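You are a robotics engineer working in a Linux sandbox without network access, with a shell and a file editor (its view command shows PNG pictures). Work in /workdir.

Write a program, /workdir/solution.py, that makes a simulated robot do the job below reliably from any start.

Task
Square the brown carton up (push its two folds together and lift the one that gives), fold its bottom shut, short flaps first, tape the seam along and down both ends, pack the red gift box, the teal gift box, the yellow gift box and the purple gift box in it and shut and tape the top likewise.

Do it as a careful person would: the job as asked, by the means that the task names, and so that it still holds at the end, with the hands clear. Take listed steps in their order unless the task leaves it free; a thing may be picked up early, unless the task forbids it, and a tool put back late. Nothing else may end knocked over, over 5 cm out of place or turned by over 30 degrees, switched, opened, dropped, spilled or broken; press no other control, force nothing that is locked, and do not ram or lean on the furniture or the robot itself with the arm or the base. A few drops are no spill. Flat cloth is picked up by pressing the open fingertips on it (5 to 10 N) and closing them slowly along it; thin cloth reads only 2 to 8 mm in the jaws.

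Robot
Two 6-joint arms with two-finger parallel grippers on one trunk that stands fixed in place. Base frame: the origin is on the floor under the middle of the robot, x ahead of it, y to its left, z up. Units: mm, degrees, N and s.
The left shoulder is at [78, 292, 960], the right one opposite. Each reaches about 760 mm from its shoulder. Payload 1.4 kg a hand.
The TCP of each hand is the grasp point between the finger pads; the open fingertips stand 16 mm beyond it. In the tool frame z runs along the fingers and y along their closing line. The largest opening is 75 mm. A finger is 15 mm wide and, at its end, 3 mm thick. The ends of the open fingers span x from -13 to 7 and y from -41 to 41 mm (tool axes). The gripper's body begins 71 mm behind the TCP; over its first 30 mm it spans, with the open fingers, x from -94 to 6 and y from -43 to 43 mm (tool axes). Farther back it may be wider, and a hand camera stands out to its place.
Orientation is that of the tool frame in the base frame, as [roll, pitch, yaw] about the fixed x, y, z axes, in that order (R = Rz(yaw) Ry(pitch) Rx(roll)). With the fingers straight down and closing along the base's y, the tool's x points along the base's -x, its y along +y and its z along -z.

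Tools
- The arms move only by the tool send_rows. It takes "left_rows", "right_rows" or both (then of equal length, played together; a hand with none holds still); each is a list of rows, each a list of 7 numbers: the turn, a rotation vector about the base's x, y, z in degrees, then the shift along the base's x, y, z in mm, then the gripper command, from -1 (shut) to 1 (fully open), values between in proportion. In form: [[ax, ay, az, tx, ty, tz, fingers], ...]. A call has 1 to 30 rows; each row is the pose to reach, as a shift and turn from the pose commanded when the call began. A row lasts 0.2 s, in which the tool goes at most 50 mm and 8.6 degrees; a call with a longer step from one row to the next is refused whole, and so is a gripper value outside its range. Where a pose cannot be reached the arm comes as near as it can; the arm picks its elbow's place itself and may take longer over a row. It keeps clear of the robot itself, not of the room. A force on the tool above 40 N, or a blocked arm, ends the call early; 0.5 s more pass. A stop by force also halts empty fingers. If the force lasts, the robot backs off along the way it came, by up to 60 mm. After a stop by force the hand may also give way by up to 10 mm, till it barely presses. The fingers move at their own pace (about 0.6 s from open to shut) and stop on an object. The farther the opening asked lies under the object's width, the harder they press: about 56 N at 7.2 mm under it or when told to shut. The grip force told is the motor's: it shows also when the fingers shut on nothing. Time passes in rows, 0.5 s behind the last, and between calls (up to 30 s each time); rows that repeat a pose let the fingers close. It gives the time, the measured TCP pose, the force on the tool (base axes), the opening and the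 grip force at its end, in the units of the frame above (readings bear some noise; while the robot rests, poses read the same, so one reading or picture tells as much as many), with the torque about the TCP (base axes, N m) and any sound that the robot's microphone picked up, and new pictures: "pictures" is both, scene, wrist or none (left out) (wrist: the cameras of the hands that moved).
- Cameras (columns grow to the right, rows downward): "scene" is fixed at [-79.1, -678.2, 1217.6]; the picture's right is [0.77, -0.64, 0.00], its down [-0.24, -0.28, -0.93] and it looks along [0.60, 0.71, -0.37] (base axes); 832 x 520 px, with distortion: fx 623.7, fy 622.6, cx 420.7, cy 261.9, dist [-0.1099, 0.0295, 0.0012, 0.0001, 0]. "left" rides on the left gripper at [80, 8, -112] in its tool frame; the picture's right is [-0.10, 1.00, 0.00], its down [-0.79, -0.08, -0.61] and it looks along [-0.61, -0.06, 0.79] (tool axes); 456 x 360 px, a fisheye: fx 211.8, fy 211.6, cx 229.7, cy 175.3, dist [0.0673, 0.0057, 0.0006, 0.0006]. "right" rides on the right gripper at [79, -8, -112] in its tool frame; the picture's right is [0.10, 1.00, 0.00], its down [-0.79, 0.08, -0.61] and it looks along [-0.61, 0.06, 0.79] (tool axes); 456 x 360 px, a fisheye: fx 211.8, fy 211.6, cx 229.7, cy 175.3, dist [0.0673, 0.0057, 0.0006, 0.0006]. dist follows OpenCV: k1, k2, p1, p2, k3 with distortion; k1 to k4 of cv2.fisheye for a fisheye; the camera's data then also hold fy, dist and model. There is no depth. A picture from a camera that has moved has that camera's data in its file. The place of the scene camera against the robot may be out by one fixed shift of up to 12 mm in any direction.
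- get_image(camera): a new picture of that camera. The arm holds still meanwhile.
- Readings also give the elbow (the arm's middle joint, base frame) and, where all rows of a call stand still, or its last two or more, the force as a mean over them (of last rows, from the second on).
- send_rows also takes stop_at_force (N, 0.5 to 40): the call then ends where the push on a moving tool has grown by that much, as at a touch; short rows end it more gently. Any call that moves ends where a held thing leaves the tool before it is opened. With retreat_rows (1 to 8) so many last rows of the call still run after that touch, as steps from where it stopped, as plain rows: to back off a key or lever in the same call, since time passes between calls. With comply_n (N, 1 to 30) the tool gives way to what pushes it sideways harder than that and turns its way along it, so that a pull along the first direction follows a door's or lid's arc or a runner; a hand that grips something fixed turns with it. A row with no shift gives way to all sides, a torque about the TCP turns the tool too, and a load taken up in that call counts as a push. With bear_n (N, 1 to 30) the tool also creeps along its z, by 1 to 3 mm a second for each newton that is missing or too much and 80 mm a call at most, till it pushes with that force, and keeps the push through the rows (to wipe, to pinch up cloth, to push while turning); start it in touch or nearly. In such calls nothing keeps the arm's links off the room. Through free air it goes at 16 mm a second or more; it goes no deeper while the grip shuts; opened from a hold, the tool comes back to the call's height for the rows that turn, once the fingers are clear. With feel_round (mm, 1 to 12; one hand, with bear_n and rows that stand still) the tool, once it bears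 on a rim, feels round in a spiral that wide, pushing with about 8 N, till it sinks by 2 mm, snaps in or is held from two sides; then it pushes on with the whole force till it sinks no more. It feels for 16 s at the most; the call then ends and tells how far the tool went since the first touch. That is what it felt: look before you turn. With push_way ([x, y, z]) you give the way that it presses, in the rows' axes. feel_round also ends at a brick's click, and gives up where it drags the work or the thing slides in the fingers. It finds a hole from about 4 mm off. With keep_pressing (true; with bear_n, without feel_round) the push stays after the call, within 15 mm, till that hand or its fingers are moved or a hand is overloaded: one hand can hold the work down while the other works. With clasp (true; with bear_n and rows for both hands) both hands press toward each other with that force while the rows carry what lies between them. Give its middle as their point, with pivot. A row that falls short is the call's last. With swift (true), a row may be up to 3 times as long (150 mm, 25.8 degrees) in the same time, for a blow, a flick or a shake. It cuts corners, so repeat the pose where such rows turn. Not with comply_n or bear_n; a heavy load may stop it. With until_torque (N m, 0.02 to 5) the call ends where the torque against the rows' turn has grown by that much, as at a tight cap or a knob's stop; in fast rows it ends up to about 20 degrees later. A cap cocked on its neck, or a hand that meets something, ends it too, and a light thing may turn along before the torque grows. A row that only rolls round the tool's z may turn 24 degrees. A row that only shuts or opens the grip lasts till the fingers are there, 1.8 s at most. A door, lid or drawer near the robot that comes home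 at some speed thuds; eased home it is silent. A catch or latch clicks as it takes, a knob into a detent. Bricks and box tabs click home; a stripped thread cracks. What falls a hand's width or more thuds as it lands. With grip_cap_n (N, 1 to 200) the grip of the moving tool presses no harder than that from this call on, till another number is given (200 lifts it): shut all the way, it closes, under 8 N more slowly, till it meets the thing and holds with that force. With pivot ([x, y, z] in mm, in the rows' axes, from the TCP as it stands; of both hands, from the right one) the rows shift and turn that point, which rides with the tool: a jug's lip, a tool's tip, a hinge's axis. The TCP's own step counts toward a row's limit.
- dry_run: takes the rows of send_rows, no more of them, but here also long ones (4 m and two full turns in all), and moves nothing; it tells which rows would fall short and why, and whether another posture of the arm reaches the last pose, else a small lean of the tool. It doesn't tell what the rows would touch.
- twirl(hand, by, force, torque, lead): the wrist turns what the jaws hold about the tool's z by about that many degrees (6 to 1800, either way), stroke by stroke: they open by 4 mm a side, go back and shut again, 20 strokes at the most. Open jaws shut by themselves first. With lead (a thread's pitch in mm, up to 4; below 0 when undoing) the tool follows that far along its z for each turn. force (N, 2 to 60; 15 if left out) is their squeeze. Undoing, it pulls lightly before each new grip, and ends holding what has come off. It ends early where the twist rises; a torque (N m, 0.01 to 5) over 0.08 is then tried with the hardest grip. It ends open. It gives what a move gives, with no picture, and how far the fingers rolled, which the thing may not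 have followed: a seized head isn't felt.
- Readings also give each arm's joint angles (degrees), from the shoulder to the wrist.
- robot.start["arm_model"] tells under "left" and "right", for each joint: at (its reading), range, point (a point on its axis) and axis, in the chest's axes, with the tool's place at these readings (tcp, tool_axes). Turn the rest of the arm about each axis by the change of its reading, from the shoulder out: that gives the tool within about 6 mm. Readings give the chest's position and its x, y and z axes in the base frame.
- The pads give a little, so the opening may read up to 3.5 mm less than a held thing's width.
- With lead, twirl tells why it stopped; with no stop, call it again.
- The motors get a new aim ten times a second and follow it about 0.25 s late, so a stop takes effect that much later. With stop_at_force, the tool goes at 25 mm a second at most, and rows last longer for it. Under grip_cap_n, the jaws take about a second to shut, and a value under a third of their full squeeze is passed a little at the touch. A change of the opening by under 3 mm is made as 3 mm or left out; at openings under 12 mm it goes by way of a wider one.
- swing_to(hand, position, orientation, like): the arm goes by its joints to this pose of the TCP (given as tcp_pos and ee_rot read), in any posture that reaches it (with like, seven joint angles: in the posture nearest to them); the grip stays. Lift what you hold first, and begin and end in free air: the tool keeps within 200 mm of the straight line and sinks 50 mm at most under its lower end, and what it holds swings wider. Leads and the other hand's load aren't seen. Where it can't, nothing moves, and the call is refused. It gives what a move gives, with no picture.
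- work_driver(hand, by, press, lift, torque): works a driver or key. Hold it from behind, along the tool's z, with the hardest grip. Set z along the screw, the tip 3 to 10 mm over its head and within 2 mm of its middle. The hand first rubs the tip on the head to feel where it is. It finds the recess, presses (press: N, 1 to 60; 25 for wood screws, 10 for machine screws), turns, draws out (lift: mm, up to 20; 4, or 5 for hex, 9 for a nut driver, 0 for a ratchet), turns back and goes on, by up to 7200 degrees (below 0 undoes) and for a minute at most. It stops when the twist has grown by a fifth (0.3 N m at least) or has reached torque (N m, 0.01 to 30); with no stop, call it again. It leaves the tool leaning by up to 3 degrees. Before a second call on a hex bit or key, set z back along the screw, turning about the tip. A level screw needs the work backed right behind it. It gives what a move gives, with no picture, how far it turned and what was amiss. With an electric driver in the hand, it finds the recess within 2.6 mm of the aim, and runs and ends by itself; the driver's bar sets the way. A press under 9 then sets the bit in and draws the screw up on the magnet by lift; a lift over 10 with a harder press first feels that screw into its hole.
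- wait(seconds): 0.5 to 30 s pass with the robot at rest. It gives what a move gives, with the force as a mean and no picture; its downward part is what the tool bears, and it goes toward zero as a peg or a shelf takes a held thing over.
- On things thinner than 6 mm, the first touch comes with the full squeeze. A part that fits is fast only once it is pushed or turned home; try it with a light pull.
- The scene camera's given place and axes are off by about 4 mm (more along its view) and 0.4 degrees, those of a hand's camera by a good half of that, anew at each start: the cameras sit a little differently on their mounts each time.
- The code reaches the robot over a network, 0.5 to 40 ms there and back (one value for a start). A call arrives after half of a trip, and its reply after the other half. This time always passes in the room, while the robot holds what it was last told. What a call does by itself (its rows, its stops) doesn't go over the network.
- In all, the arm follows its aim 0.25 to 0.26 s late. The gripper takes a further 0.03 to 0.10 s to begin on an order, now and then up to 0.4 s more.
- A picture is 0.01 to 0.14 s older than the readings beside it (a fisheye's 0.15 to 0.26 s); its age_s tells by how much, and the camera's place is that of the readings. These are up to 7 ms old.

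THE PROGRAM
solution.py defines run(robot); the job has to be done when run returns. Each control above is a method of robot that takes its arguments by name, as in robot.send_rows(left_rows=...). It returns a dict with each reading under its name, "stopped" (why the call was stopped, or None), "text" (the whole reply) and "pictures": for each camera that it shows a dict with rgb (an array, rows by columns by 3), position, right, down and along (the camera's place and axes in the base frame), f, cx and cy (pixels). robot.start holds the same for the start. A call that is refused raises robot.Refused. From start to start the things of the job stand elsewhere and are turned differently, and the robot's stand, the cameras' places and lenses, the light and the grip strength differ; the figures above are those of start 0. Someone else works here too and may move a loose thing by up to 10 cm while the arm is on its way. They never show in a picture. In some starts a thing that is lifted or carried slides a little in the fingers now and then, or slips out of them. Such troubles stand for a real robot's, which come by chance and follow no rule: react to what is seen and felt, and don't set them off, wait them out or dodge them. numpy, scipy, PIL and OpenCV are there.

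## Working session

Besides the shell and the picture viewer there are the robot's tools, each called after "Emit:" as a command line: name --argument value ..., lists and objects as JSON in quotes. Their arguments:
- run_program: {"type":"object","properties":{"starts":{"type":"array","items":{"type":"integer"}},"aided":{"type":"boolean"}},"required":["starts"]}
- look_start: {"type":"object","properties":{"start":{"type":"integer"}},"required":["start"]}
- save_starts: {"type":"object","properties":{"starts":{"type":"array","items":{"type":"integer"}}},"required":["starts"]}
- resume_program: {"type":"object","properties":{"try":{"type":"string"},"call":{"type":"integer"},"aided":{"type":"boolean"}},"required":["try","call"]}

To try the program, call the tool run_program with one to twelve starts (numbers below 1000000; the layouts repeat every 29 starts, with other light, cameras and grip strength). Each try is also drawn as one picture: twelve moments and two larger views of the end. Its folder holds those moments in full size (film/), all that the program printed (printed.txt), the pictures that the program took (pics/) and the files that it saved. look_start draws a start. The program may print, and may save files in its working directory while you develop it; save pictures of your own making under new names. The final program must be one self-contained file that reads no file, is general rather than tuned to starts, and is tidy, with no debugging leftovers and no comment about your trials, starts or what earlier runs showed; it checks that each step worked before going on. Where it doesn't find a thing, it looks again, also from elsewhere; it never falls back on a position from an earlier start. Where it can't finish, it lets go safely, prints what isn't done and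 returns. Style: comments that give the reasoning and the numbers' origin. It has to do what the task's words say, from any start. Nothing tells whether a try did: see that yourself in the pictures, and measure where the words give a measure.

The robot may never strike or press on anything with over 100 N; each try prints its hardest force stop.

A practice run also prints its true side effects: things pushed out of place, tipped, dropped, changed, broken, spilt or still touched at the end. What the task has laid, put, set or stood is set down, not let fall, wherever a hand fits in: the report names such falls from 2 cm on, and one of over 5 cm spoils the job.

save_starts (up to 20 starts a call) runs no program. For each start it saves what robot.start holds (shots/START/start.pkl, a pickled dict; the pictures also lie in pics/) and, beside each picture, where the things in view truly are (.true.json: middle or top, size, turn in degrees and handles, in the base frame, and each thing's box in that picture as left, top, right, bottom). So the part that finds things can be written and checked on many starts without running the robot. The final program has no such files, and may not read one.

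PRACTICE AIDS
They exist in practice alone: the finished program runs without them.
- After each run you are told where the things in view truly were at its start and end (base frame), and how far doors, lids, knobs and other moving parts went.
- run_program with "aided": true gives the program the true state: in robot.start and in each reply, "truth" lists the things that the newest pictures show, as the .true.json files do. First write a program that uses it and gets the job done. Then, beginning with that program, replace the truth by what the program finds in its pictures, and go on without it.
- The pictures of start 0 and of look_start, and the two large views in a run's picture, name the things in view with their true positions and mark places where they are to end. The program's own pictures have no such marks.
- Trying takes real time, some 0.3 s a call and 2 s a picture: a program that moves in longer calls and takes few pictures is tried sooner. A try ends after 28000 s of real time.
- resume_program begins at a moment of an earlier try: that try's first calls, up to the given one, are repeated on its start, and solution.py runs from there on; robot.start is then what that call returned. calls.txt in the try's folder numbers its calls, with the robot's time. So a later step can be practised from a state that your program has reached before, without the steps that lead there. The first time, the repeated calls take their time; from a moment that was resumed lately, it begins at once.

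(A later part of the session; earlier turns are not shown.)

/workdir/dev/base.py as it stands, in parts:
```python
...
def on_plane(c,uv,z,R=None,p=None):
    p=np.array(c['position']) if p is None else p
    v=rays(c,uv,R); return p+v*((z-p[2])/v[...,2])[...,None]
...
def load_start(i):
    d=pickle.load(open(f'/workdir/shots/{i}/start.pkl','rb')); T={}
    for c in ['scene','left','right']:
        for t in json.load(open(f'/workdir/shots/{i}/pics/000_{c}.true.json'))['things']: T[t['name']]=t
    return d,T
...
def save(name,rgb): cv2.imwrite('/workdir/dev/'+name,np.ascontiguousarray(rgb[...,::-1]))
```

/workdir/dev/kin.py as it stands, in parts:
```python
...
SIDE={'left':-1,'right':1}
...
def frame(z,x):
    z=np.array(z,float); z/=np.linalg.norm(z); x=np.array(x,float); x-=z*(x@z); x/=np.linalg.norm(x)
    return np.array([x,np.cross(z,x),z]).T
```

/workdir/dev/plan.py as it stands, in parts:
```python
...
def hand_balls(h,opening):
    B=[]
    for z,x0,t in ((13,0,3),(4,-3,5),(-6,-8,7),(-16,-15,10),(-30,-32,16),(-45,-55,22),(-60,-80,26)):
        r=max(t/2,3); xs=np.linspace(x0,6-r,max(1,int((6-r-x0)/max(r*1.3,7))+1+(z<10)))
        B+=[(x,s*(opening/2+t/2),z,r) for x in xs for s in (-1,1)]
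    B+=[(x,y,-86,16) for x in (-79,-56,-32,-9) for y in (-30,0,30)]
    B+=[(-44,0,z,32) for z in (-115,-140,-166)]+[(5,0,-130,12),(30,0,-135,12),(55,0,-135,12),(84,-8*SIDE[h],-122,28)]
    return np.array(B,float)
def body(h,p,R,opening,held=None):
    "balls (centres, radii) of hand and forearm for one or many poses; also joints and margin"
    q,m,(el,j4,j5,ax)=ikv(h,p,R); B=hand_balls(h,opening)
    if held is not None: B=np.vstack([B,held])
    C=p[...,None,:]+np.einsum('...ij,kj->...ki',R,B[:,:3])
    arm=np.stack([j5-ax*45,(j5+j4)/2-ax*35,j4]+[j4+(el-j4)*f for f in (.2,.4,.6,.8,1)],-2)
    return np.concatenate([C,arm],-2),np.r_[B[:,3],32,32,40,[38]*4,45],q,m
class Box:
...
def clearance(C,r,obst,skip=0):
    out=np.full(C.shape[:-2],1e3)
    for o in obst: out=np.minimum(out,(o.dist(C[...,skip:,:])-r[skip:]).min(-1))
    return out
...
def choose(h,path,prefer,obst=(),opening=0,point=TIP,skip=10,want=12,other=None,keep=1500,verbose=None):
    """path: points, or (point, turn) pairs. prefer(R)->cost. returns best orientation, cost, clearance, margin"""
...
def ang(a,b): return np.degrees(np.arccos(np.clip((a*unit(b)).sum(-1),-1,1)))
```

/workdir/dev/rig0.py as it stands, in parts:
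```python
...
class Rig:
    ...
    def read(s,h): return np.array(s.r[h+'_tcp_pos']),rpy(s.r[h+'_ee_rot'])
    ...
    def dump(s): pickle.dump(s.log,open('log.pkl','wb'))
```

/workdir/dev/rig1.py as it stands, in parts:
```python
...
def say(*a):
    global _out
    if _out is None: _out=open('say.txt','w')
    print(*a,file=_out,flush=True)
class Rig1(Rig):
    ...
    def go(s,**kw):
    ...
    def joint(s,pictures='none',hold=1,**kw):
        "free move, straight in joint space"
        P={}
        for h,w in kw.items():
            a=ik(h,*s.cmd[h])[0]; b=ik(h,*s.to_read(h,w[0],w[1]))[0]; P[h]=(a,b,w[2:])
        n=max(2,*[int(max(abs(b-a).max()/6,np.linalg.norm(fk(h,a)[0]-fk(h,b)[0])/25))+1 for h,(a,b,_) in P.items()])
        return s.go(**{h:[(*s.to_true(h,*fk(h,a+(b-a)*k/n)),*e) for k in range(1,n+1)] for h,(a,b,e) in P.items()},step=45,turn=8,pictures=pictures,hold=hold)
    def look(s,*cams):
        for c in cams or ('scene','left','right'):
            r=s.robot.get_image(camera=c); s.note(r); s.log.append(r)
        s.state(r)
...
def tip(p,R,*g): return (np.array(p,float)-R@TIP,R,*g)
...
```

```bash
cd /workdir/dev; cat >> rig1.py <<'EOF'
from plan import *
Z=np.array([0,0,1.])
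def obstacles(T,gun=None,skip=()):
    O=[Box((700,0,640),np.eye(3),(1000,3000,200),'table')]
    for n,t in T.items():
        if ('gift' in n or 'board' in n) and n not in skip and 'size' in t and 'centre' in t: O.append(Box(t['centre'],Rz(t['yaw']),t['size'],n))
    if gun is not None:
        c,R=np.array([*gun[:2],777.]),Rz(gun[2])
        O+=[Box(c+R@[-94,-16,0],R,(118,24,36),'handle'),Box(c+R@[125,-40,0],R,(60,50,58),'head')]+[Box(c+R@[20,6,0],R@Rz(a),(100,48,58),'roll') for a in (0,45,90,135)]
    return O
def other_body(g,h):
    p,R=g.aim[h]; return body(h,p,R,0)[:2]
EOF
cat > ../solution.py <<'EOF'
import sys; sys.path.insert(0,'/workdir/dev')
from rig1 import *
def run(robot):
    g=Rig1(robot,20); o=np.array([402.43,-151.05,0]); Rc=Rz(-83.6); W=lambda u,v,z:o+Rc@[u,v,z]; U=Rc[:,0]; V=Rc[:,1]
    g.loc=lambda p:Rc.T@(p-o)
    g.T.update(load_start(20)[1]); O=obstacles(g.T,(460,-529,-10))
    arc=lambda a,v=-35,out=0:W(110+(150+out)*np.cos(np.radians(a)),v,743.5+(150+out)*np.sin(np.radians(a)))
    up=Box(W(0,0,830),Rc,(220,230,120))
    RL,*e=choose('left',[W(15,-140,748),W(15,-115,743)],lambda G:ang(G[:,:,2],Rc@(.3,.5,-1))/5,O+[up]); say('L',RL.T@Rc,e)
    RR,*e=choose('right',[W(270,-35,742),arc(10),arc(45),arc(90)],lambda G:ang(G[:,:,2],Rc@(-.6,.3,-1))/5,O); say('R',RR.T@Rc,e)
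    g.joint(left=tip(W(15,-140,790),RL,-1),right=tip(W(272,-35,800),RR,-1))
    g.go(left=tip(W(15,-140,748),RL,-1),right=tip(W(272,-35,742),RR,-1),step=10,hold=2)
    g.go(left=tip(W(15,-121,748),RL,-1),step=4); g.look('left')
    g.go(left=tip(W(15,-120,743),RL,-1,-3*Z),step=3)
    g.go(left=tip(W(15,-120,743),RL,-1,-9*Z),step=5); g.look('left')
    g.go(right=tip(W(257,-35,743),RR,-1,-2*U),step=4); g.look('right')
    for a in (4,8,15,25,40):
        g.go(right=tip(arc(a)-4*Z,RR,-1,-2*U+Z),step=4); g.look('right')
    g.look('scene')
    g.dump()
EOF
cd /workdir; OMP_NUM_THREADS=1 python3 - <<'EOF'
import sys; sys.path.insert(0,'/workdir/dev')
from rig1 import *
np.set_printoptions(precision=2)
o=np.array([402.43,-151.05,0]); Rc=Rz(-83.6); W=lambda u,v,z:o+Rc@[u,v,z]
O=obstacles(load_start(20)[1],(460,-529,-10))
arc=lambda a,v=-35,out=0:W(110+(150+out)*np.cos(np.radians(a)),v,743.5+(150+out)*np.sin(np.radians(a)))
up=Box(W(0,0,830),Rc,(220,230,120))
t=time.time()
RL,*e=choose('left',[W(15,-140,748),W(15,-115,743)],lambda G:ang(G[:,:,2],Rc@(.3,.5,-1))/5,O+[up]); print('L',RL.T@Rc,e,time.time()-t)
RR,*e=choose('right',[W(270,-35,742),arc(10),arc(45),arc(90)],lambda G:ang(G[:,:,2],Rc@(-.6,.3,-1))/5,O); print('R',RR.T@Rc,e,time.time()-t)
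EOF
```

```text
L [[-0.96  0.02 -0.27]
 [-0.14  0.81  0.57]
 [ 0.23  0.59 -0.78]] [np.float64(2.598960024220624), np.float64(9.64753194795389), np.float64(28.000279220981582)] 0.4573335647583008
R [[ 0.05 -0.95 -0.3 ]
 [-0.9  -0.18  0.39]
 [-0.42  0.25 -0.87]] [np.float64(0.9707589198472378), np.float64(13.608018978515133), np.float64(36.326067334408776)] 1.1665682792663574
```

Emit:
resume_program --try "008_start20" --call 18 --aided true

```text
start 20: the program crashed; ended at 68 s after 6 calls; force stops 0; side effects: carton front bottom is still touched; picture: runs/012_start20/film.png
truly, at the start (base frame, mm): red gift box middle [485.0, 70.0, 786.0], turned 89.0 degrees; brown carton inside top [358.0, -156.0, 818.0], turned -84.0 degrees; teal gift box middle [492.0, 170.0, 786.0], turned 82.0 degrees; yellow gift box middle [385.0, 77.0, 786.0], turned 84.0 degrees; purple gift box middle [393.0, 177.0, 786.0], turned 91.0 degrees; brown carton left bottom flap middle [314.0, -126.0, 748.0], turned to 0.0 degrees (shut 90.0, open 0.0); brown carton front bottom flap middle [314.0, -161.0, 742.0], turned to 0.0 degrees (shut 90.0, open 0.0); brown carton left wall middle [399.0, -117.0, 748.0], turned to 2.0 degrees (shut 90.0, open 0.0); brown carton back bottom flap middle [331.0, -310.0, 751.0], turned to 0.0 degrees (shut 90.0, open 0.0); brown carton back wall middle [419.0, -301.0, 751.0], turned to 178.0 degrees (shut 90.0, open 0.0); brown carton right bottom flap middle [338.0, -345.0, 744.0], turned to -0.0 degrees (shut 90.0, open 0.0); brown carton left top flap middle [483.0, -107.0, 748.0], turned to 0.0 degrees (shut 90.0, open 0.0); brown carton front top flap middle [491.0, -142.0, 742.0], turned to 0.0 degrees (shut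 90.0, open 0.0); brown carton right wall middle [423.0, -336.0, 744.0], turned to 2.0 degrees (shut 90.0, open 0.0); gift board middle [439.0, 123.0, 744.0], turned 86.0 degrees; brown carton back top flap middle [507.0, -291.0, 751.0], turned to 0.0 degrees (shut 90.0, open 0.0)
truly, at the end (base frame, mm): brown carton middle [404.0, -152.0, 742.0], turned -84.0 degrees; red gift box middle [485.0, 70.0, 786.0], turned 89.0 degrees; brown carton inside top [360.0, -156.0, 818.0], turned -84.0 degrees; teal gift box middle [492.0, 170.0, 786.0], turned 82.0 degrees; yellow gift box middle [385.0, 77.0, 786.0], turned 84.0 degrees; purple gift box middle [393.0, 177.0, 786.0], turned 91.0 degrees; brown carton front bottom flap middle [316.0, -161.0, 742.0], turned to -0.0 degrees (shut 90.0, open 0.0); brown carton left bottom flap middle [316.0, -126.0, 748.0], turned to 0.2 degrees (shut 90.0, open 0.0); brown carton right wall middle [423.0, -336.0, 744.0], turned to 2.0 degrees (shut 90.0, open 0.0); brown carton right bottom flap middle [339.0, -345.0, 744.0], turned to -0.0 degrees (shut 90.0, open 0.0); tape board middle [461.0, -534.0, 744.0], turned -100.0 degrees; red tape gun middle [460.0, -529.0, 777.0], turned -10.0 degrees; brown carton back wall middle [420.0, -301.0, 751.0], turned to 178.0 degrees (shut 90.0, open 0.0); brown carton back bottom flap middle [331.0, -310.0, 751.0], turned to 0.0 degrees (shut 90.0, open 0.0); brown carton left wall middle [401.0, -117.0, 748.0], turned to 2.0 degrees (shut 90.0, open 0.0); brown carton right top flap middle [508.0, -327.0, 744.0], turned to -0.0 degrees (shut 90.0, open 0.0)
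truly, parts that move: brown carton left bottom flap turns from 90 (shut) to 0 (open) degrees: 0 at the start, 0 to 0.2 on the way, 0.2 at the end; brown carton front bottom flap turns from 90 (shut) to 0 (open) degrees: 0 at the start, 0 to 0 on the way, -0 at the end; brown carton left wall turns from 90 (shut) to 0 (open) degrees: 2 at the start, 2 to 2 on the way, 2 at the end; brown carton back bottom flap turns from 90 (shut) to 0 (open) degrees: 0 at the start, 0 to 0 on the way, 0 at the end; brown carton back wall turns from 90 (shut) to 0 (open) degrees: 178 at the start, 178 to 178 on the way, 178 at the end; brown carton right bottom flap turns from 90 (shut) to 0 (open) degrees: -0 at the start, -0 to -0 on the way, -0 at the end; brown carton left top flap turns from 90 (shut) to 0 (open) degrees: 0 at the start, 0 to 0 on the way, 0 at the end; brown carton front top flap turns from 90 (shut) to 0 (open) degrees: 0 at the start, 0 to 0 on the way, 0 at the end
Traceback (most recent call last):
  File "solution.py", line 15, in run
    g.go(left=tip(W(15,-120,743),RL,-1,-9*Z),step=5); g.look('left')
    ~~~~^^^^^^^^^^^^^^^^^^^^^^^^^^^^^^^^^^^^^^^^^^^^
  File "/workdir/dev/rig1.py", line 42, in go
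    r=s.move(**kw)
  File "/workdir/dev/rig0.py", line 32, in move
    if 'out of reach' in k: s.dump(); raise Exception(k+r[k])
                                      ^^^^^^^^^^^^^^^^^^^^^^^
Exception: left hand out of reach, approached as far as the arm canrow 3 (row 3: the arm would meet the robot's body; short by 4.0 mm and 1.0 degrees)
```

View /workdir/runs/012_start20/film.png

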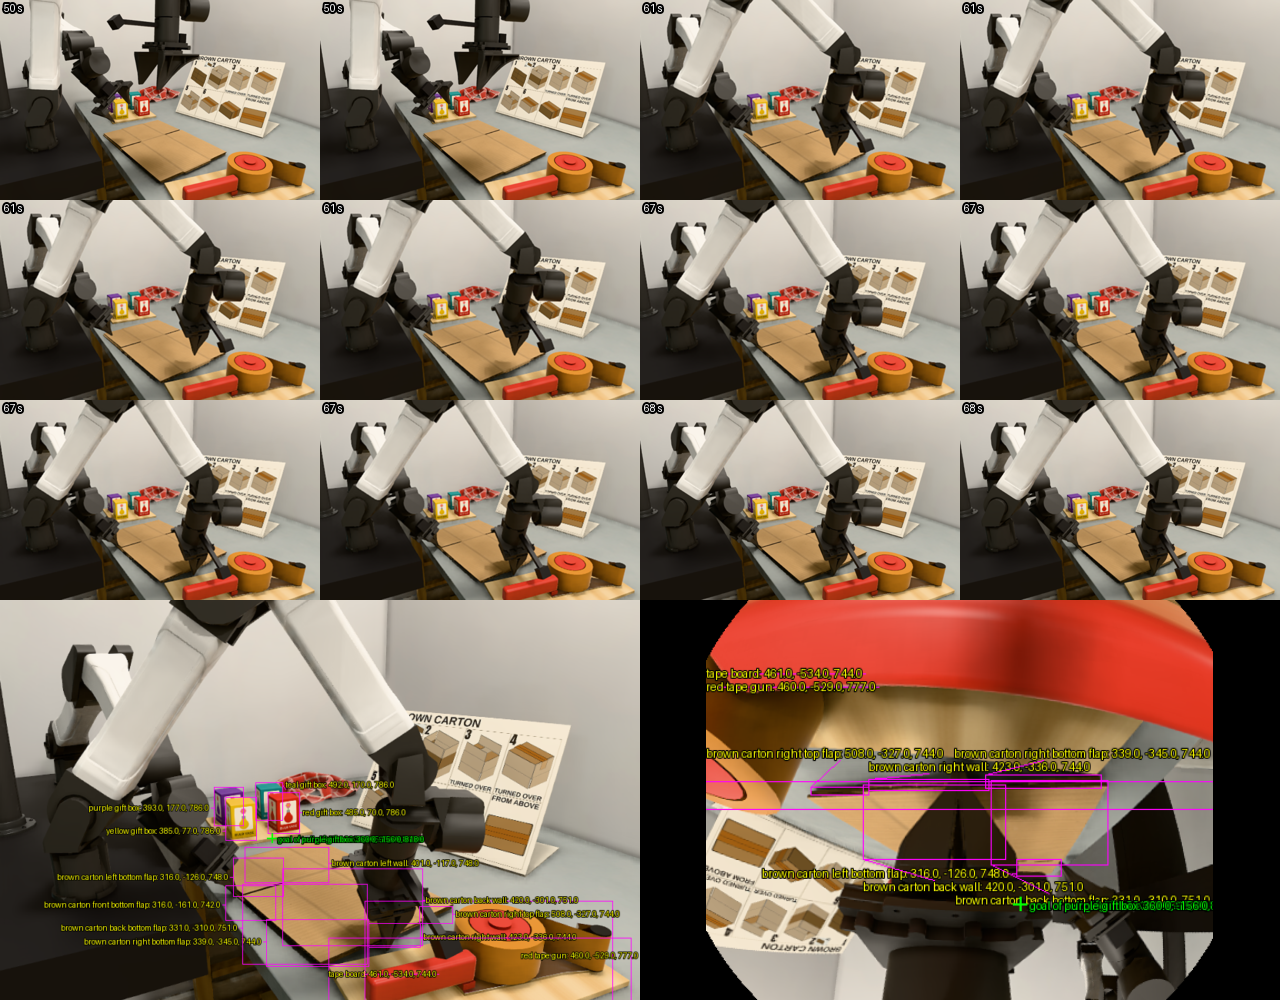

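```bash
cd /workdir; cat runs/012_start20/say.txt; ls runs/012_start20/film; cd dev; python3 - <<'EOF'
from base import *
ims=[]
for i in (16,22):
    d,T=load_start(i); c=d['pictures']['scene']; print(c['position']); ims.append(c['rgb'])
save('z.png',(255*(np.hstack(ims)/255.)**.6).astype(np.uint8))
EOF
```

```text
L [[-0.96  0.02 -0.27]
 [-0.14  0.81  0.57]
 [ 0.23  0.59 -0.78]] [np.float64(2.598960024220624), np.float64(9.64753194795389), np.float64(28.000279220981582)]
R [[ 0.86 -0.28 -0.42]
 [-0.35 -0.93 -0.08]
 [-0.37  0.22 -0.9 ]] [np.float64(1.8512442213716531), np.float64(10.75191459107833), np.float64(14.277512720162662)]
1 60.8 l(13,-141,792) F[ 1.4 -0.6 -0.6] o0 r(273,-34,805) F[ 1.5  0.5 -3.3] o0  
2 63.0 l(17,-140,753) F[ 1.8 -0.7 -1.3] o0 r(273,-33,746) F[ 1.2  0.4 -2.5] o0  
3 64.7 l(14,-123,751) F[ 1.5 -1.  -1.4] o0  
    BBF=0.0 BW=178.0 FBF=0.0 LBF=0.0 LW=2.0 RBF=-0.0 RTF=-0.0 RW=2.0 [ 404 -152  742]y-84.0t0
5 67.0 l(14,-123,749) F[ 2.4 -1.2 -5.2] o0  
00_50s.png
01_50s.png
02_61s.png
03_61s.png
04_61s.png
05_61s.png
06_67s.png
07_67s.png
08_67s.png
09_67s.png
10_68s.png
11_68s.png
[ 382.4 -381.2 1696.1]
[ 324.6 -196.4 1760.2]
```

View /workdir/dev/z.png

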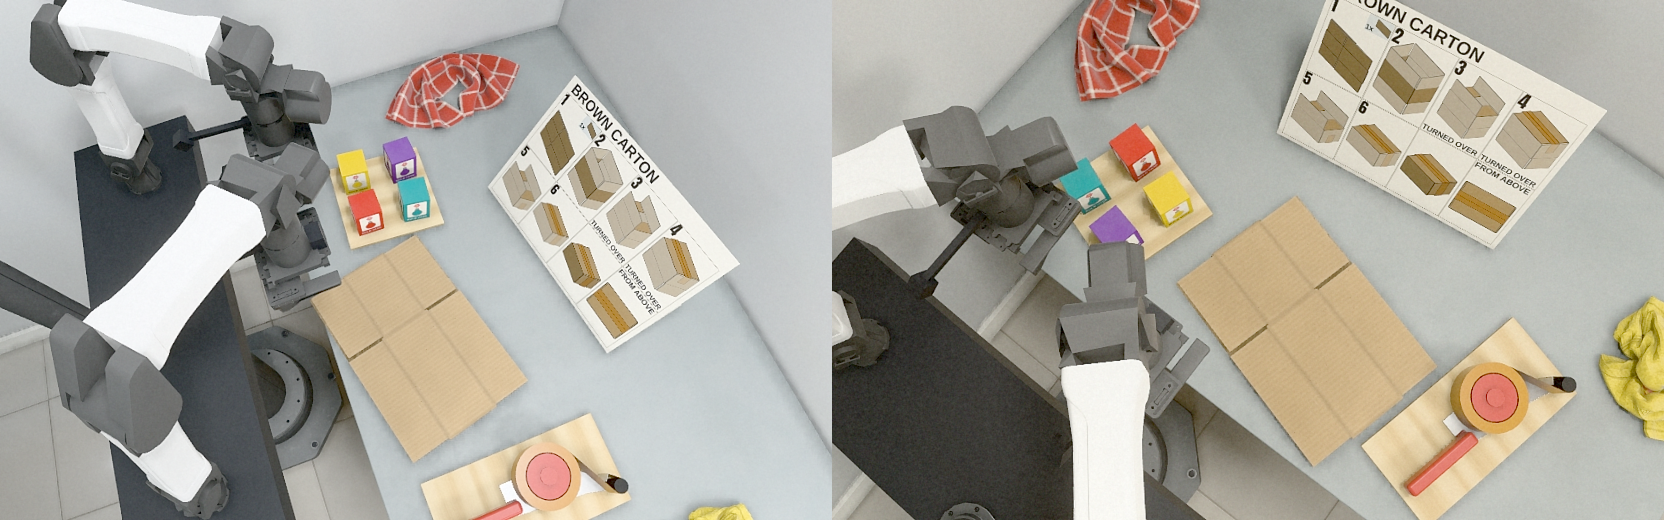

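```bash
cd /workdir/dev; python3 - <<'EOF'
from base import *
np.set_printoptions(precision=0,suppress=True)
d,T=load_start(16); c=d['pictures']['scene']
for z in (893,880): print(on_plane(c,[(186,113),(230,290),(275,515),(75,150),(115,515),(143,178),(205,490)],z))
d,T=load_start(22); c=d['pictures']['scene']
for z in (893,880): print(on_plane(c,[(24,237),(220,402),(365,515)],z))
d,T=load_start(20); c=d['pictures']['scene']; print(c['position'])
im=cv2.imread('/workdir/runs/012_start20/film/11_68s.png')[...,::-1]; print(im.shape)
save('z.png',cv2.resize((255*(im/255.)**.55).astype(np.uint8),None,fx=2,fy=2))
EOF
```

```text
[[ 180.  405.  893.]
 [ 186.    2.  893.]
 [ 166. -360.  893.]
 [ -49.  404.  893.]
 [ -62. -282.  893.]
 [  75.  283.  893.]
 [  76. -292.  893.]]
[[ 177.  418.  880.]
 [ 183.    8.  880.]
 [ 162. -360.  880.]
 [ -56.  417.  880.]
 [ -69. -281.  880.]
 [  70.  294.  880.]
 [  71. -291.  880.]]
[[ 158.  413.  893.]
 [ 160.   21.  893.]
 [ 165. -225.  893.]]
[[ 155.  422.  880.]
 [ 158.   24.  880.]
 [ 162. -226.  880.]]
[  68. -847. 1103.]
(400, 640, 3)
```

View /workdir/dev/z.png

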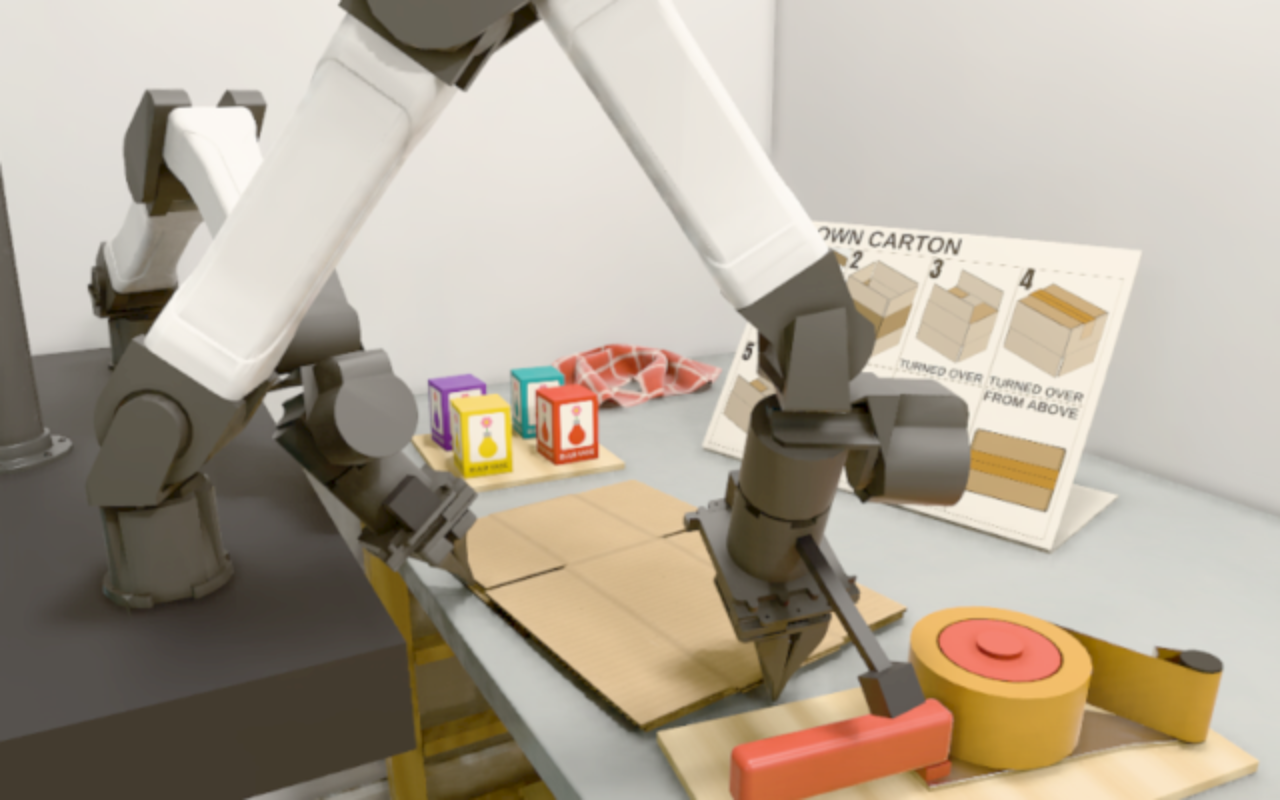

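```bash
cd /workdir/dev; python3 - <<'EOF'
s=open('plan.py').read()
s=s.replace("(84,-8*SIDE[h],-122,28)","(86,-8*SIDE[h],-120,22)").replace("arm=np.stack([j5-ax*45,(j5+j4)/2-ax*35,j4]","arm=np.stack([j5-ax*72,j5-ax*40,(j5+j4)/2,j4]").replace("np.r_[B[:,3],32,32,40,[38]*4,45]","np.r_[B[:,3],35,33,33,36,[34]*4,42]")
open('plan.py','w').write(s)
s=open('rig1.py').read()
s=s.replace("'table')]","'table'),Box((50,0,865),np.eye(3),(250,870,90),'plate')]")
open('rig1.py','w').write(s)
EOF
cd ..; sed -i 's/ang(G\[:,:,2\],Rc@(-.6,.3,-1))\/5,O)/ang(G[:,:,2],Rc@(-.6,.3,-1))\/5,O[:2]+[b for b in O if b.name in ("handle","roll","head")])/' solution.py; sed -i 's/g.go(left=tip(W(15,-140,748),RL,-1),right=tip(W(272,-35,742),RR,-1),step=10,hold=2)/g.go(left=tip(W(15,-140,745),RL,-1),right=tip(W(272,-35,738),RR,-1),step=10,hold=2)/; s/W(15,-121,748)/W(15,-119,745)/' solution.py; grep -n "go(" solution.py
```

```text
12:    g.go(left=tip(W(15,-140,745),RL,-1),right=tip(W(272,-35,738),RR,-1),step=10,hold=2)
13:    g.go(left=tip(W(15,-119,745),RL,-1),step=4); g.look('left')
14:    g.go(left=tip(W(15,-120,743),RL,-1,-3*Z),step=3)
15:    g.go(left=tip(W(15,-120,743),RL,-1,-9*Z),step=5); g.look('left')
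16:    g.go(right=tip(W(257,-35,743),RR,-1,-2*U),step=4); g.look('right')
18:        g.go(right=tip(arc(a)-4*Z,RR,-1,-2*U+Z),step=4); g.look('right')
```

Emit:
resume_program --try "008_start20" --call 18 --aided true

```text
start 20: the program ran to its end; ended at 81 s after 20 calls; force stops 0; side effects: carton front bottom is still touched; picture: runs/013_start20/film.png
truly, at the start (base frame, mm): red gift box middle [485.0, 70.0, 786.0], turned 89.0 degrees; brown carton inside top [358.0, -156.0, 818.0], turned -84.0 degrees; teal gift box middle [492.0, 170.0, 786.0], turned 82.0 degrees; yellow gift box middle [385.0, 77.0, 786.0], turned 84.0 degrees; purple gift box middle [393.0, 177.0, 786.0], turned 91.0 degrees; brown carton left bottom flap middle [314.0, -126.0, 748.0], turned to 0.0 degrees (shut 90.0, open 0.0); brown carton front bottom flap middle [314.0, -161.0, 742.0], turned to 0.0 degrees (shut 90.0, open 0.0); brown carton left wall middle [399.0, -117.0, 748.0], turned to 2.0 degrees (shut 90.0, open 0.0); brown carton back bottom flap middle [331.0, -310.0, 751.0], turned to 0.0 degrees (shut 90.0, open 0.0); brown carton back wall middle [419.0, -301.0, 751.0], turned to 178.0 degrees (shut 90.0, open 0.0); brown carton right bottom flap middle [338.0, -345.0, 744.0], turned to -0.0 degrees (shut 90.0, open 0.0); brown carton left top flap middle [483.0, -107.0, 748.0], turned to 0.0 degrees (shut 90.0, open 0.0); brown carton front top flap middle [491.0, -142.0, 742.0], turned to 0.0 degrees (shut 90.0, open 0.0); brown carton right wall middle [423.0, -336.0, 744.0], turned to 2.0 degrees (shut 90.0, open 0.0); gift board middle [439.0, 123.0, 744.0], turned 86.0 degrees; brown carton back top flap middle [507.0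, -291.0, 751.0], turned to 0.0 degrees (shut 90.0, open 0.0)
truly, at the end (base frame, mm): brown carton middle [406.0, -152.0, 742.0], turned -84.0 degrees; red gift box middle [485.0, 70.0, 786.0], turned 89.0 degrees; brown carton inside top [361.0, -157.0, 818.0], turned -84.0 degrees; teal gift box middle [492.0, 170.0, 786.0], turned 82.0 degrees; yellow gift box middle [385.0, 77.0, 786.0], turned 84.0 degrees; purple gift box middle [393.0, 177.0, 786.0], turned 91.0 degrees; brown carton front bottom flap middle [317.0, -161.0, 742.0], turned to -0.1 degrees (shut 90.0, open 0.0); brown carton left bottom flap middle [317.0, -126.0, 748.0], turned to 0.1 degrees (shut 90.0, open 0.0); brown carton right wall middle [424.0, -336.0, 744.0], turned to 2.0 degrees (shut 90.0, open 0.0); brown carton right bottom flap middle [340.0, -345.0, 744.0], turned to -0.0 degrees (shut 90.0, open 0.0); brown carton back wall middle [421.0, -301.0, 751.0], turned to 178.0 degrees (shut 90.0, open 0.0); brown carton back bottom flap middle [332.0, -310.0, 751.0], turned to 0.0 degrees (shut 90.0, open 0.0); brown carton left wall middle [402.0, -117.0, 748.0], turned to 2.0 degrees (shut 90.0, open 0.0); brown carton right top flap middle [509.0, -327.0, 744.0], turned to -0.0 degrees (shut 90.0, open 0.0); brown carton back top flap middle [509.0, -292.0, 751.0], turned to 0.0 degrees (shut 90.0, open 0.0); red tape gun middle [460.0, -529.0, 777.0], turned -10.0 degrees
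truly, parts that move: brown carton left bottom flap turns from 90 (shut) to 0 (open) degrees: 0 at the start, 0 to 0.1 on the way, 0.1 at the end; brown carton front bottom flap turns from 90 (shut) to 0 (open) degrees: 0 at the start, -0.1 to 0 on the way, -0.1 at the end; brown carton left wall turns from 90 (shut) to 0 (open) degrees: 2 at the start, 2 to 3.3 on the way, 2 at the end; brown carton back bottom flap turns from 90 (shut) to 0 (open) degrees: 0 at the start, 0 to 0 on the way, 0 at the end; brown carton back wall turns from 90 (shut) to 0 (open) degrees: 178 at the start, 176.7 to 178 on the way, 178 at the end; brown carton right bottom flap turns from 90 (shut) to 0 (open) degrees: -0 at the start, -0 to -0 on the way, -0 at the end; brown carton left top flap turns from 90 (shut) to 0 (open) degrees: 0 at the start, 0 to 0 on the way, 0 at the end; brown carton front top flap turns from 90 (shut) to 0 (open) degrees: 0 at the start, 0 to 0 on the way, 0 at the end
```

```bash
cd /workdir; cat runs/013*/say.txt;  GAMMA=.7 python3 dev/mont.py L left,right,scene 1 99 4 456
```

```text
L [[-0.98  0.04 -0.19]
 [-0.04  0.93  0.37]
 [ 0.19  0.37 -0.91]] [np.float64(34.50367870160191), np.float64(-6.252436129111249), np.float64(17.71617219650983)]
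R [[ 0.08 -0.94 -0.33]
 [-0.88 -0.22  0.41]
 [-0.46  0.26 -0.85]] [np.float64(0.5210825670053741), np.float64(11.343717684801327), np.float64(35.26269415248832)]
1 60.6 l(11,-142,791) F[ 1.  -0.8 -0.8] o0 r(272,-34,805) F[ 0.6  0.5 -2.1] o0  
2 62.9 l(16,-141,750) F[ 1.3 -0.9 -1.7] o0 r(273,-33,744) F[ 0.9  0.8 -3. ] o0  
3 64.8 l(15,-121,749) F[ 1.1 -0.7 -1.6] o0  
    BBF=0.0 BW=178.0 FBF=-0.0 LBF=0.1 LW=2.0 RBF=-0.0 RTF=-0.0 RW=2.0 [ 405 -152  742]y-84.0t0
5 67.0 l(15,-122,748) F[ 1.5 -0.9 -4.9] o0  
6 69.1 l(14,-123,746) F[  1.4  -0.4 -10.4] o0  
    BBF=0.0 BW=178.0 FBF=-0.1 LBF=0.1 LW=2.0 RBF=-0.0 RTF=-0.0 RW=2.0 [ 405 -152  742]y-84.0t0
8 71.4 r(261,-34,744) F[ 0.1  2.2 -1.7] o0  
    BBF=0.0 BW=178.0 FBF=-0.1 LBF=0.1 LW=2.0 RBF=-0.0 RTF=-0.0 RW=2.0 [ 405 -152  742]y-84.0t0
10 72.8 r(261,-34,748) F[-0.6  1.5  1.2] o0  
    BBF=0.0 BW=176.7 FBF=-0.1 LBF=0.1 LW=3.3 RBF=-0.0 RTF=-0.0 RW=3.3 [ 405 -152  742]y-84.0t0
12 74.1 r(249,-40,761) F[0.5 0.3 0.5] o0  
    BBF=0.0 BW=178.0 FBF=-0.1 LBF=0.1 LW=2.0 RBF=-0.0 RTF=-0.0 RW=2.0 [ 405 -152  742]y-84.0t0
14 75.8 r(244,-40,780) F[0.4 0.1 0.2] o0  
    BBF=0.0 BW=178.0 FBF=-0.1 LBF=0.1 LW=2.0 RBF=-0.0 RTF=-0.0 RW=2.0 [ 405 -152  742]y-84.0t0
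16 77.9 r(235,-40,805) F[0.5 0.2 0.1] o0  
    BBF=0.0 BW=178.0 FBF=-0.1 LBF=0.1 LW=2.0 RBF=-0.0 RTF=-0.0 RW=2.0 [ 405 -152  742]y-84.0t0
18 80.7 r(215,-38,839) F[ 0.4  0.5 -0.2] o0  
    BBF=0.0 BTF=0.0 BW=178.0 FBF=-0.1 LBF=0.1 LW=2.0 RBF=-0.0 RTF=-0.0 RW=2.0 [ 406 -152  742]y-84.0t0
    BBF=0.0 BTF=0.0 BW=178.0 FBF=-0.1 LBF=0.1 LW=2.0 RBF=-0.0 RTF=-0.0 RW=2.0 [ 406 -152  742]y-84.0t0
/workdir/runs/013_start20 9
```

View /workdir/dev/z.png

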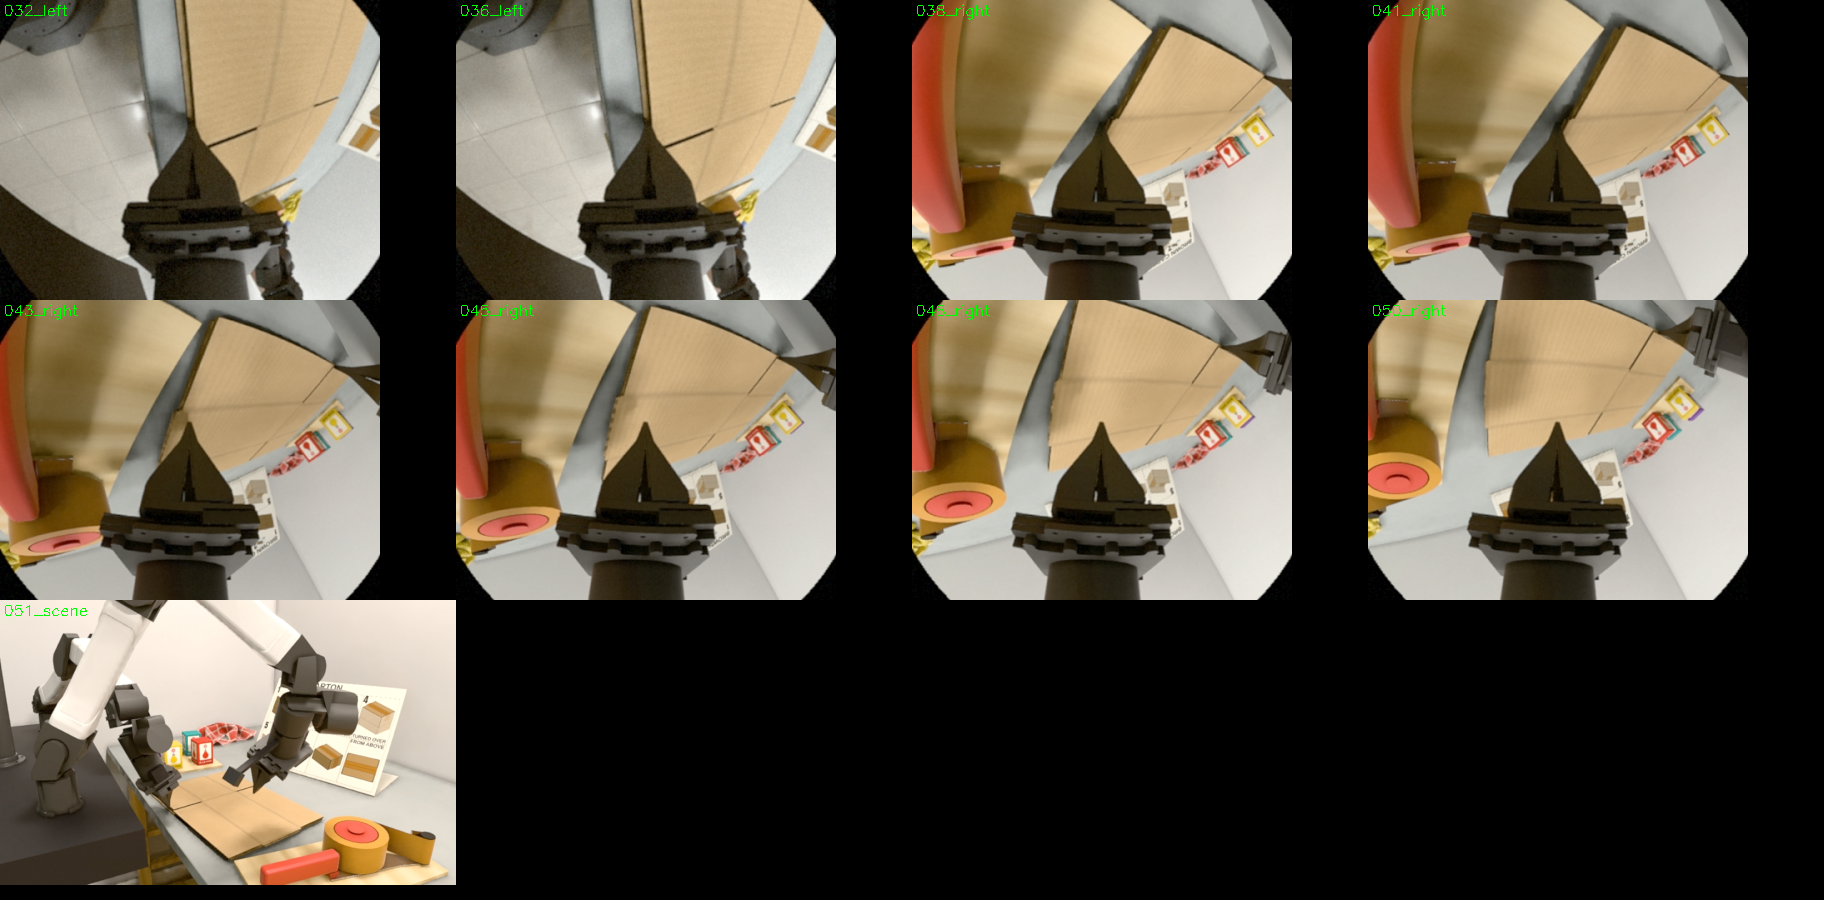

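```bash
cd /workdir; python3 - <<'EOF'
s=open('solution.py').read()
i=s.index("    g.go(right=tip(W(257")
s=s[:i]+'''    g.go(right=tip(W(266,-35,738),RR,-1,-2*Z),step=4)
    g.go(right=tip(W(255,-35,740),RR,-1,-6*U),step=4); g.look('right')
    for a in (3,6,10,15,25,40,60):
        g.go(right=tip(arc(a)-5*Z,RR,-1,-(5 if a<12 else 3)*U+.5*Z),step=4); g.look('right')
    g.look('scene')
    g.dump()
'''
open('solution.py','w').write(s)
EOF
```

```text
(no output)
```

Emit:
resume_program --try "008_start20" --call 18 --aided true

```text
start 20: the program ran to its end; ended at 87 s after 25 calls; force stops 0; side effects: carton front bottom is still touched; picture: runs/014_start20/film.png
truly, at the start (base frame, mm): red gift box middle [485.0, 70.0, 786.0], turned 89.0 degrees; brown carton inside top [358.0, -156.0, 818.0], turned -84.0 degrees; teal gift box middle [492.0, 170.0, 786.0], turned 82.0 degrees; yellow gift box middle [385.0, 77.0, 786.0], turned 84.0 degrees; purple gift box middle [393.0, 177.0, 786.0], turned 91.0 degrees; brown carton left bottom flap middle [314.0, -126.0, 748.0], turned to 0.0 degrees (shut 90.0, open 0.0); brown carton front bottom flap middle [314.0, -161.0, 742.0], turned to 0.0 degrees (shut 90.0, open 0.0); brown carton left wall middle [399.0, -117.0, 748.0], turned to 2.0 degrees (shut 90.0, open 0.0); brown carton back bottom flap middle [331.0, -310.0, 751.0], turned to 0.0 degrees (shut 90.0, open 0.0); brown carton back wall middle [419.0, -301.0, 751.0], turned to 178.0 degrees (shut 90.0, open 0.0); brown carton right bottom flap middle [338.0, -345.0, 744.0], turned to -0.0 degrees (shut 90.0, open 0.0); brown carton left top flap middle [483.0, -107.0, 748.0], turned to 0.0 degrees (shut 90.0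, open 0.0); brown carton front top flap middle [491.0, -142.0, 742.0], turned to 0.0 degrees (shut 90.0, open 0.0); brown carton right wall middle [423.0, -336.0, 744.0], turned to 2.0 degrees (shut 90.0, open 0.0); gift board middle [439.0, 123.0, 744.0], turned 86.0 degrees; brown carton back top flap middle [507.0, -291.0, 751.0], turned to 0.0 degrees (shut 90.0, open 0.0)
truly, at the end (base frame, mm): brown carton middle [405.0, -149.0, 742.0], turned -84.0 degrees; red gift box middle [485.0, 70.0, 786.0], turned 89.0 degrees; brown carton inside top [361.0, -154.0, 818.0], turned -84.0 degrees; teal gift box middle [492.0, 170.0, 786.0], turned 82.0 degrees; yellow gift box middle [385.0, 77.0, 786.0], turned 84.0 degrees; purple gift box middle [393.0, 177.0, 786.0], turned 91.0 degrees; brown carton front bottom flap middle [317.0, -159.0, 742.0], turned to -0.1 degrees (shut 90.0, open 0.0); brown carton left bottom flap middle [317.0, -123.0, 748.0], turned to 0.1 degrees (shut 90.0, open 0.0); brown carton left wall middle [401.0, -114.0, 748.0], turned to 2.0 degrees (shut 90.0, open 0.0); brown carton back bottom flap middle [334.0, -308.0, 751.0], turned to 0.0 degrees (shut 90.0, open 0.0); brown carton back wall middle [422.0, -298.0, 751.0], turned to 178.0 degrees (shut 90.0, open 0.0); brown carton right wall middle [426.0, -333.0, 744.0], turned to 2.0 degrees (shut 90.0, open 0.0); brown carton right bottom flap middle [342.0, -342.0, 744.0], turned to -0.0 degrees (shut 90.0, open 0.0); brown carton right top flap middle [510.0, -323.0, 744.0], turned to -0.0 degrees (shut 90.0, open 0.0); brown carton back top flap middle [510.0, -288.0, 751.0], turned to 0.1 degrees (shut 90.0, open 0.0); brown carton front top flap middle [494.0, -139.0,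 742.0], turned to 0.0 degrees (shut 90.0, open 0.0)
truly, parts that move: brown carton left bottom flap turns from 90 (shut) to 0 (open) degrees: 0 at the start, 0 to 0.1 on the way, 0.1 at the end; brown carton front bottom flap turns from 90 (shut) to 0 (open) degrees: 0 at the start, -0.1 to 0 on the way, -0.1 at the end; brown carton left wall turns from 90 (shut) to 0 (open) degrees: 2 at the start, 2 to 7.9 on the way, 2 at the end; brown carton back bottom flap turns from 90 (shut) to 0 (open) degrees: 0 at the start, 0 to 0 on the way, 0 at the end; brown carton back wall turns from 90 (shut) to 0 (open) degrees: 178 at the start, 172.1 to 178 on the way, 178 at the end; brown carton right bottom flap turns from 90 (shut) to 0 (open) degrees: -0 at the start, -0 to -0 on the way, -0 at the end; brown carton left top flap turns from 90 (shut) to 0 (open) degrees: 0 at the start, 0 to 0 on the way, 0 at the end; brown carton front top flap turns from 90 (shut) to 0 (open) degrees: 0 at the start, 0 to 0 on the way, 0 at the end
```

```bash
cd /workdir; tail -n +13 runs/014*/say.txt;  GAMMA=.7 python3 dev/mont.py L right,scene 1 99 5 380
```

```text
    BBF=0.0 BW=178.0 FBF=-0.1 LBF=0.1 LW=2.0 RBF=-0.0 RTF=-0.0 RW=2.0 [ 406 -152  742]y-84.0t0
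8 70.1 r(272,-32,744) F[ 1.1  1.4 -5.5] o0  
9 73.4 r(259,-33,744) F[-0.4  6.4 -2.4] o0  
    BBF=0.0 BW=178.0 FBF=-0.1 LBF=0.1 LW=2.0 RBF=-0.0 RTF=-0.0 RW=2.0 [ 405 -151  742]y-84.0t0
11 74.9 r(259,-33,746) F[-1.   4.2  0.6] o0  
    BBF=0.0 BW=177.4 FBF=-0.1 LBF=0.1 LW=2.6 RBF=-0.0 RTF=-0.0 RW=2.6 [ 405 -150  742]y-84.0t0
13 76.1 r(258,-33,753) F[-0.9  3.9  1.2] o0  
    BBF=0.0 BW=176.1 FBF=-0.1 LBF=0.1 LW=3.9 RBF=-0.0 RTF=-0.0 RW=3.9 [ 405 -149  742]y-84.0t0
15 77.4 r(257,-33,763) F[-0.9  4.   1.1] o0  
    BBF=0.0 BW=172.1 FBF=-0.1 LBF=0.1 LW=7.9 RBF=-0.0 RTF=-0.0 RW=7.9 [ 405 -149  742]y-84.0t0
17 78.9 r(240,-40,779) F[0.3 0.4 0.6] o0  
    BBF=0.0 BW=178.0 FBF=-0.1 LBF=0.1 LW=2.0 RBF=-0.0 RTF=-0.0 RW=2.0 [ 405 -149  742]y-84.0t0
19 81.0 r(231,-42,805) F[0.4 0.2 0.1] o0  
    BBF=0.0 BW=178.0 FBF=-0.1 LBF=0.1 LW=2.0 RBF=-0.0 RTF=-0.0 RW=2.0 [ 405 -149  742]y-84.0t0
21 83.8 r(210,-40,839) F[ 0.3  0.4 -0.1] o0  
    BBF=0.0 BTF=0.1 BW=178.0 FBF=-0.1 LBF=0.1 LW=2.0 RBF=-0.0 RTF=-0.0 RW=2.0 [ 405 -149  742]y-84.0t0
23 87.3 r(171,-38,873) F[ 0.2  0.1 -0.5] o0  
    BBF=0.0 BTF=0.1 BW=178.0 FBF=-0.1 FTF=0.0 LBF=0.1 LW=2.0 RBF=-0.0 RTF=-0.0 RW=2.0 [ 405 -149  742]y-84.0t0
    BBF=0.0 BTF=0.1 BW=178.0 FBF=-0.1 FTF=0.0 LBF=0.1 LW=2.0 RBF=-0.0 RTF=-0.0 RW=2.0 [ 405 -149  742]y-84.0t0
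/workdir/runs/014_start20 9
```

```bash
cd /workdir; cat > solution.py <<'EOF'
import sys; sys.path.insert(0,'/workdir/dev')
from rig1 import *
def run(robot):
    g=Rig1(robot,20); o=np.array([402.43,-151.05,0]); Rc=Rz(-83.6); W=lambda u,v,z:o+Rc@[u,v,z]; U=Rc[:,0]; V=Rc[:,1]
    g.loc=lambda p:Rc.T@(p-o)
    g.T.update(load_start(20)[1]); O=obstacles(g.T,(460,-529,-10))
    arc=lambda a,v=-35,out=0:W(110+(150+out)*np.cos(np.radians(a)),v,743.5+(150+out)*np.sin(np.radians(a)))
    up=Box(W(0,0,830),Rc,(220,230,120))
    RL,*e=choose('left',[W(15,-140,748),W(15,-115,743)],lambda G:ang(G[:,:,2],Rc@(.3,.5,-1))/5,O+[up]); say('L',RL.T@Rc,e)
    pt=np.array([0,-37.5,16]); g.point=dict(g.point,right=pt); tr=lambda p,R,*a:(p-R@pt,R,*a)
    RR=frame(Rc@(-.7,0,-1),-V); C,r,q,m=body('right',W(272,-35,742)-RR@pt,RR,75); say(clearance(C,r,O[2:]),q,m)
    g.joint(left=tip(W(15,-140,790),RL,-1),right=tr(W(270,-35,800),RR,1))
    g.go(left=tip(W(15,-140,745),RL,-1),right=tr(W(270,-35,738),RR,1),step=10,hold=2)
    g.go(left=tip(W(15,-119,745),RL,-1),step=4)
    g.go(left=tip(W(15,-120,743),RL,-1,-3*Z),step=3)
    g.go(left=tip(W(15,-120,743),RL,-1,-9*Z),step=5)
    g.go(right=tr(W(252,-35,738),RR,1,-3*U),step=4); g.look('right')
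    for a in (6,15,25,40,60,80,95,110):
        g.go(right=tr(arc(a,out=-8)-4*Z*np.cos(np.radians(a)),RR,1,-1*U+.5*Z),step=4,hold=2); g.look('right')
    g.look('scene')
    for a in (100,90,80,70,50):
        g.go(right=tr(arc(a,out=-8)-4*Z*np.cos(np.radians(a)),RR,1),step=8,hold=2); g.look('right')
    g.look('scene')
    g.dump()
EOF
```

```text
(no output)
```

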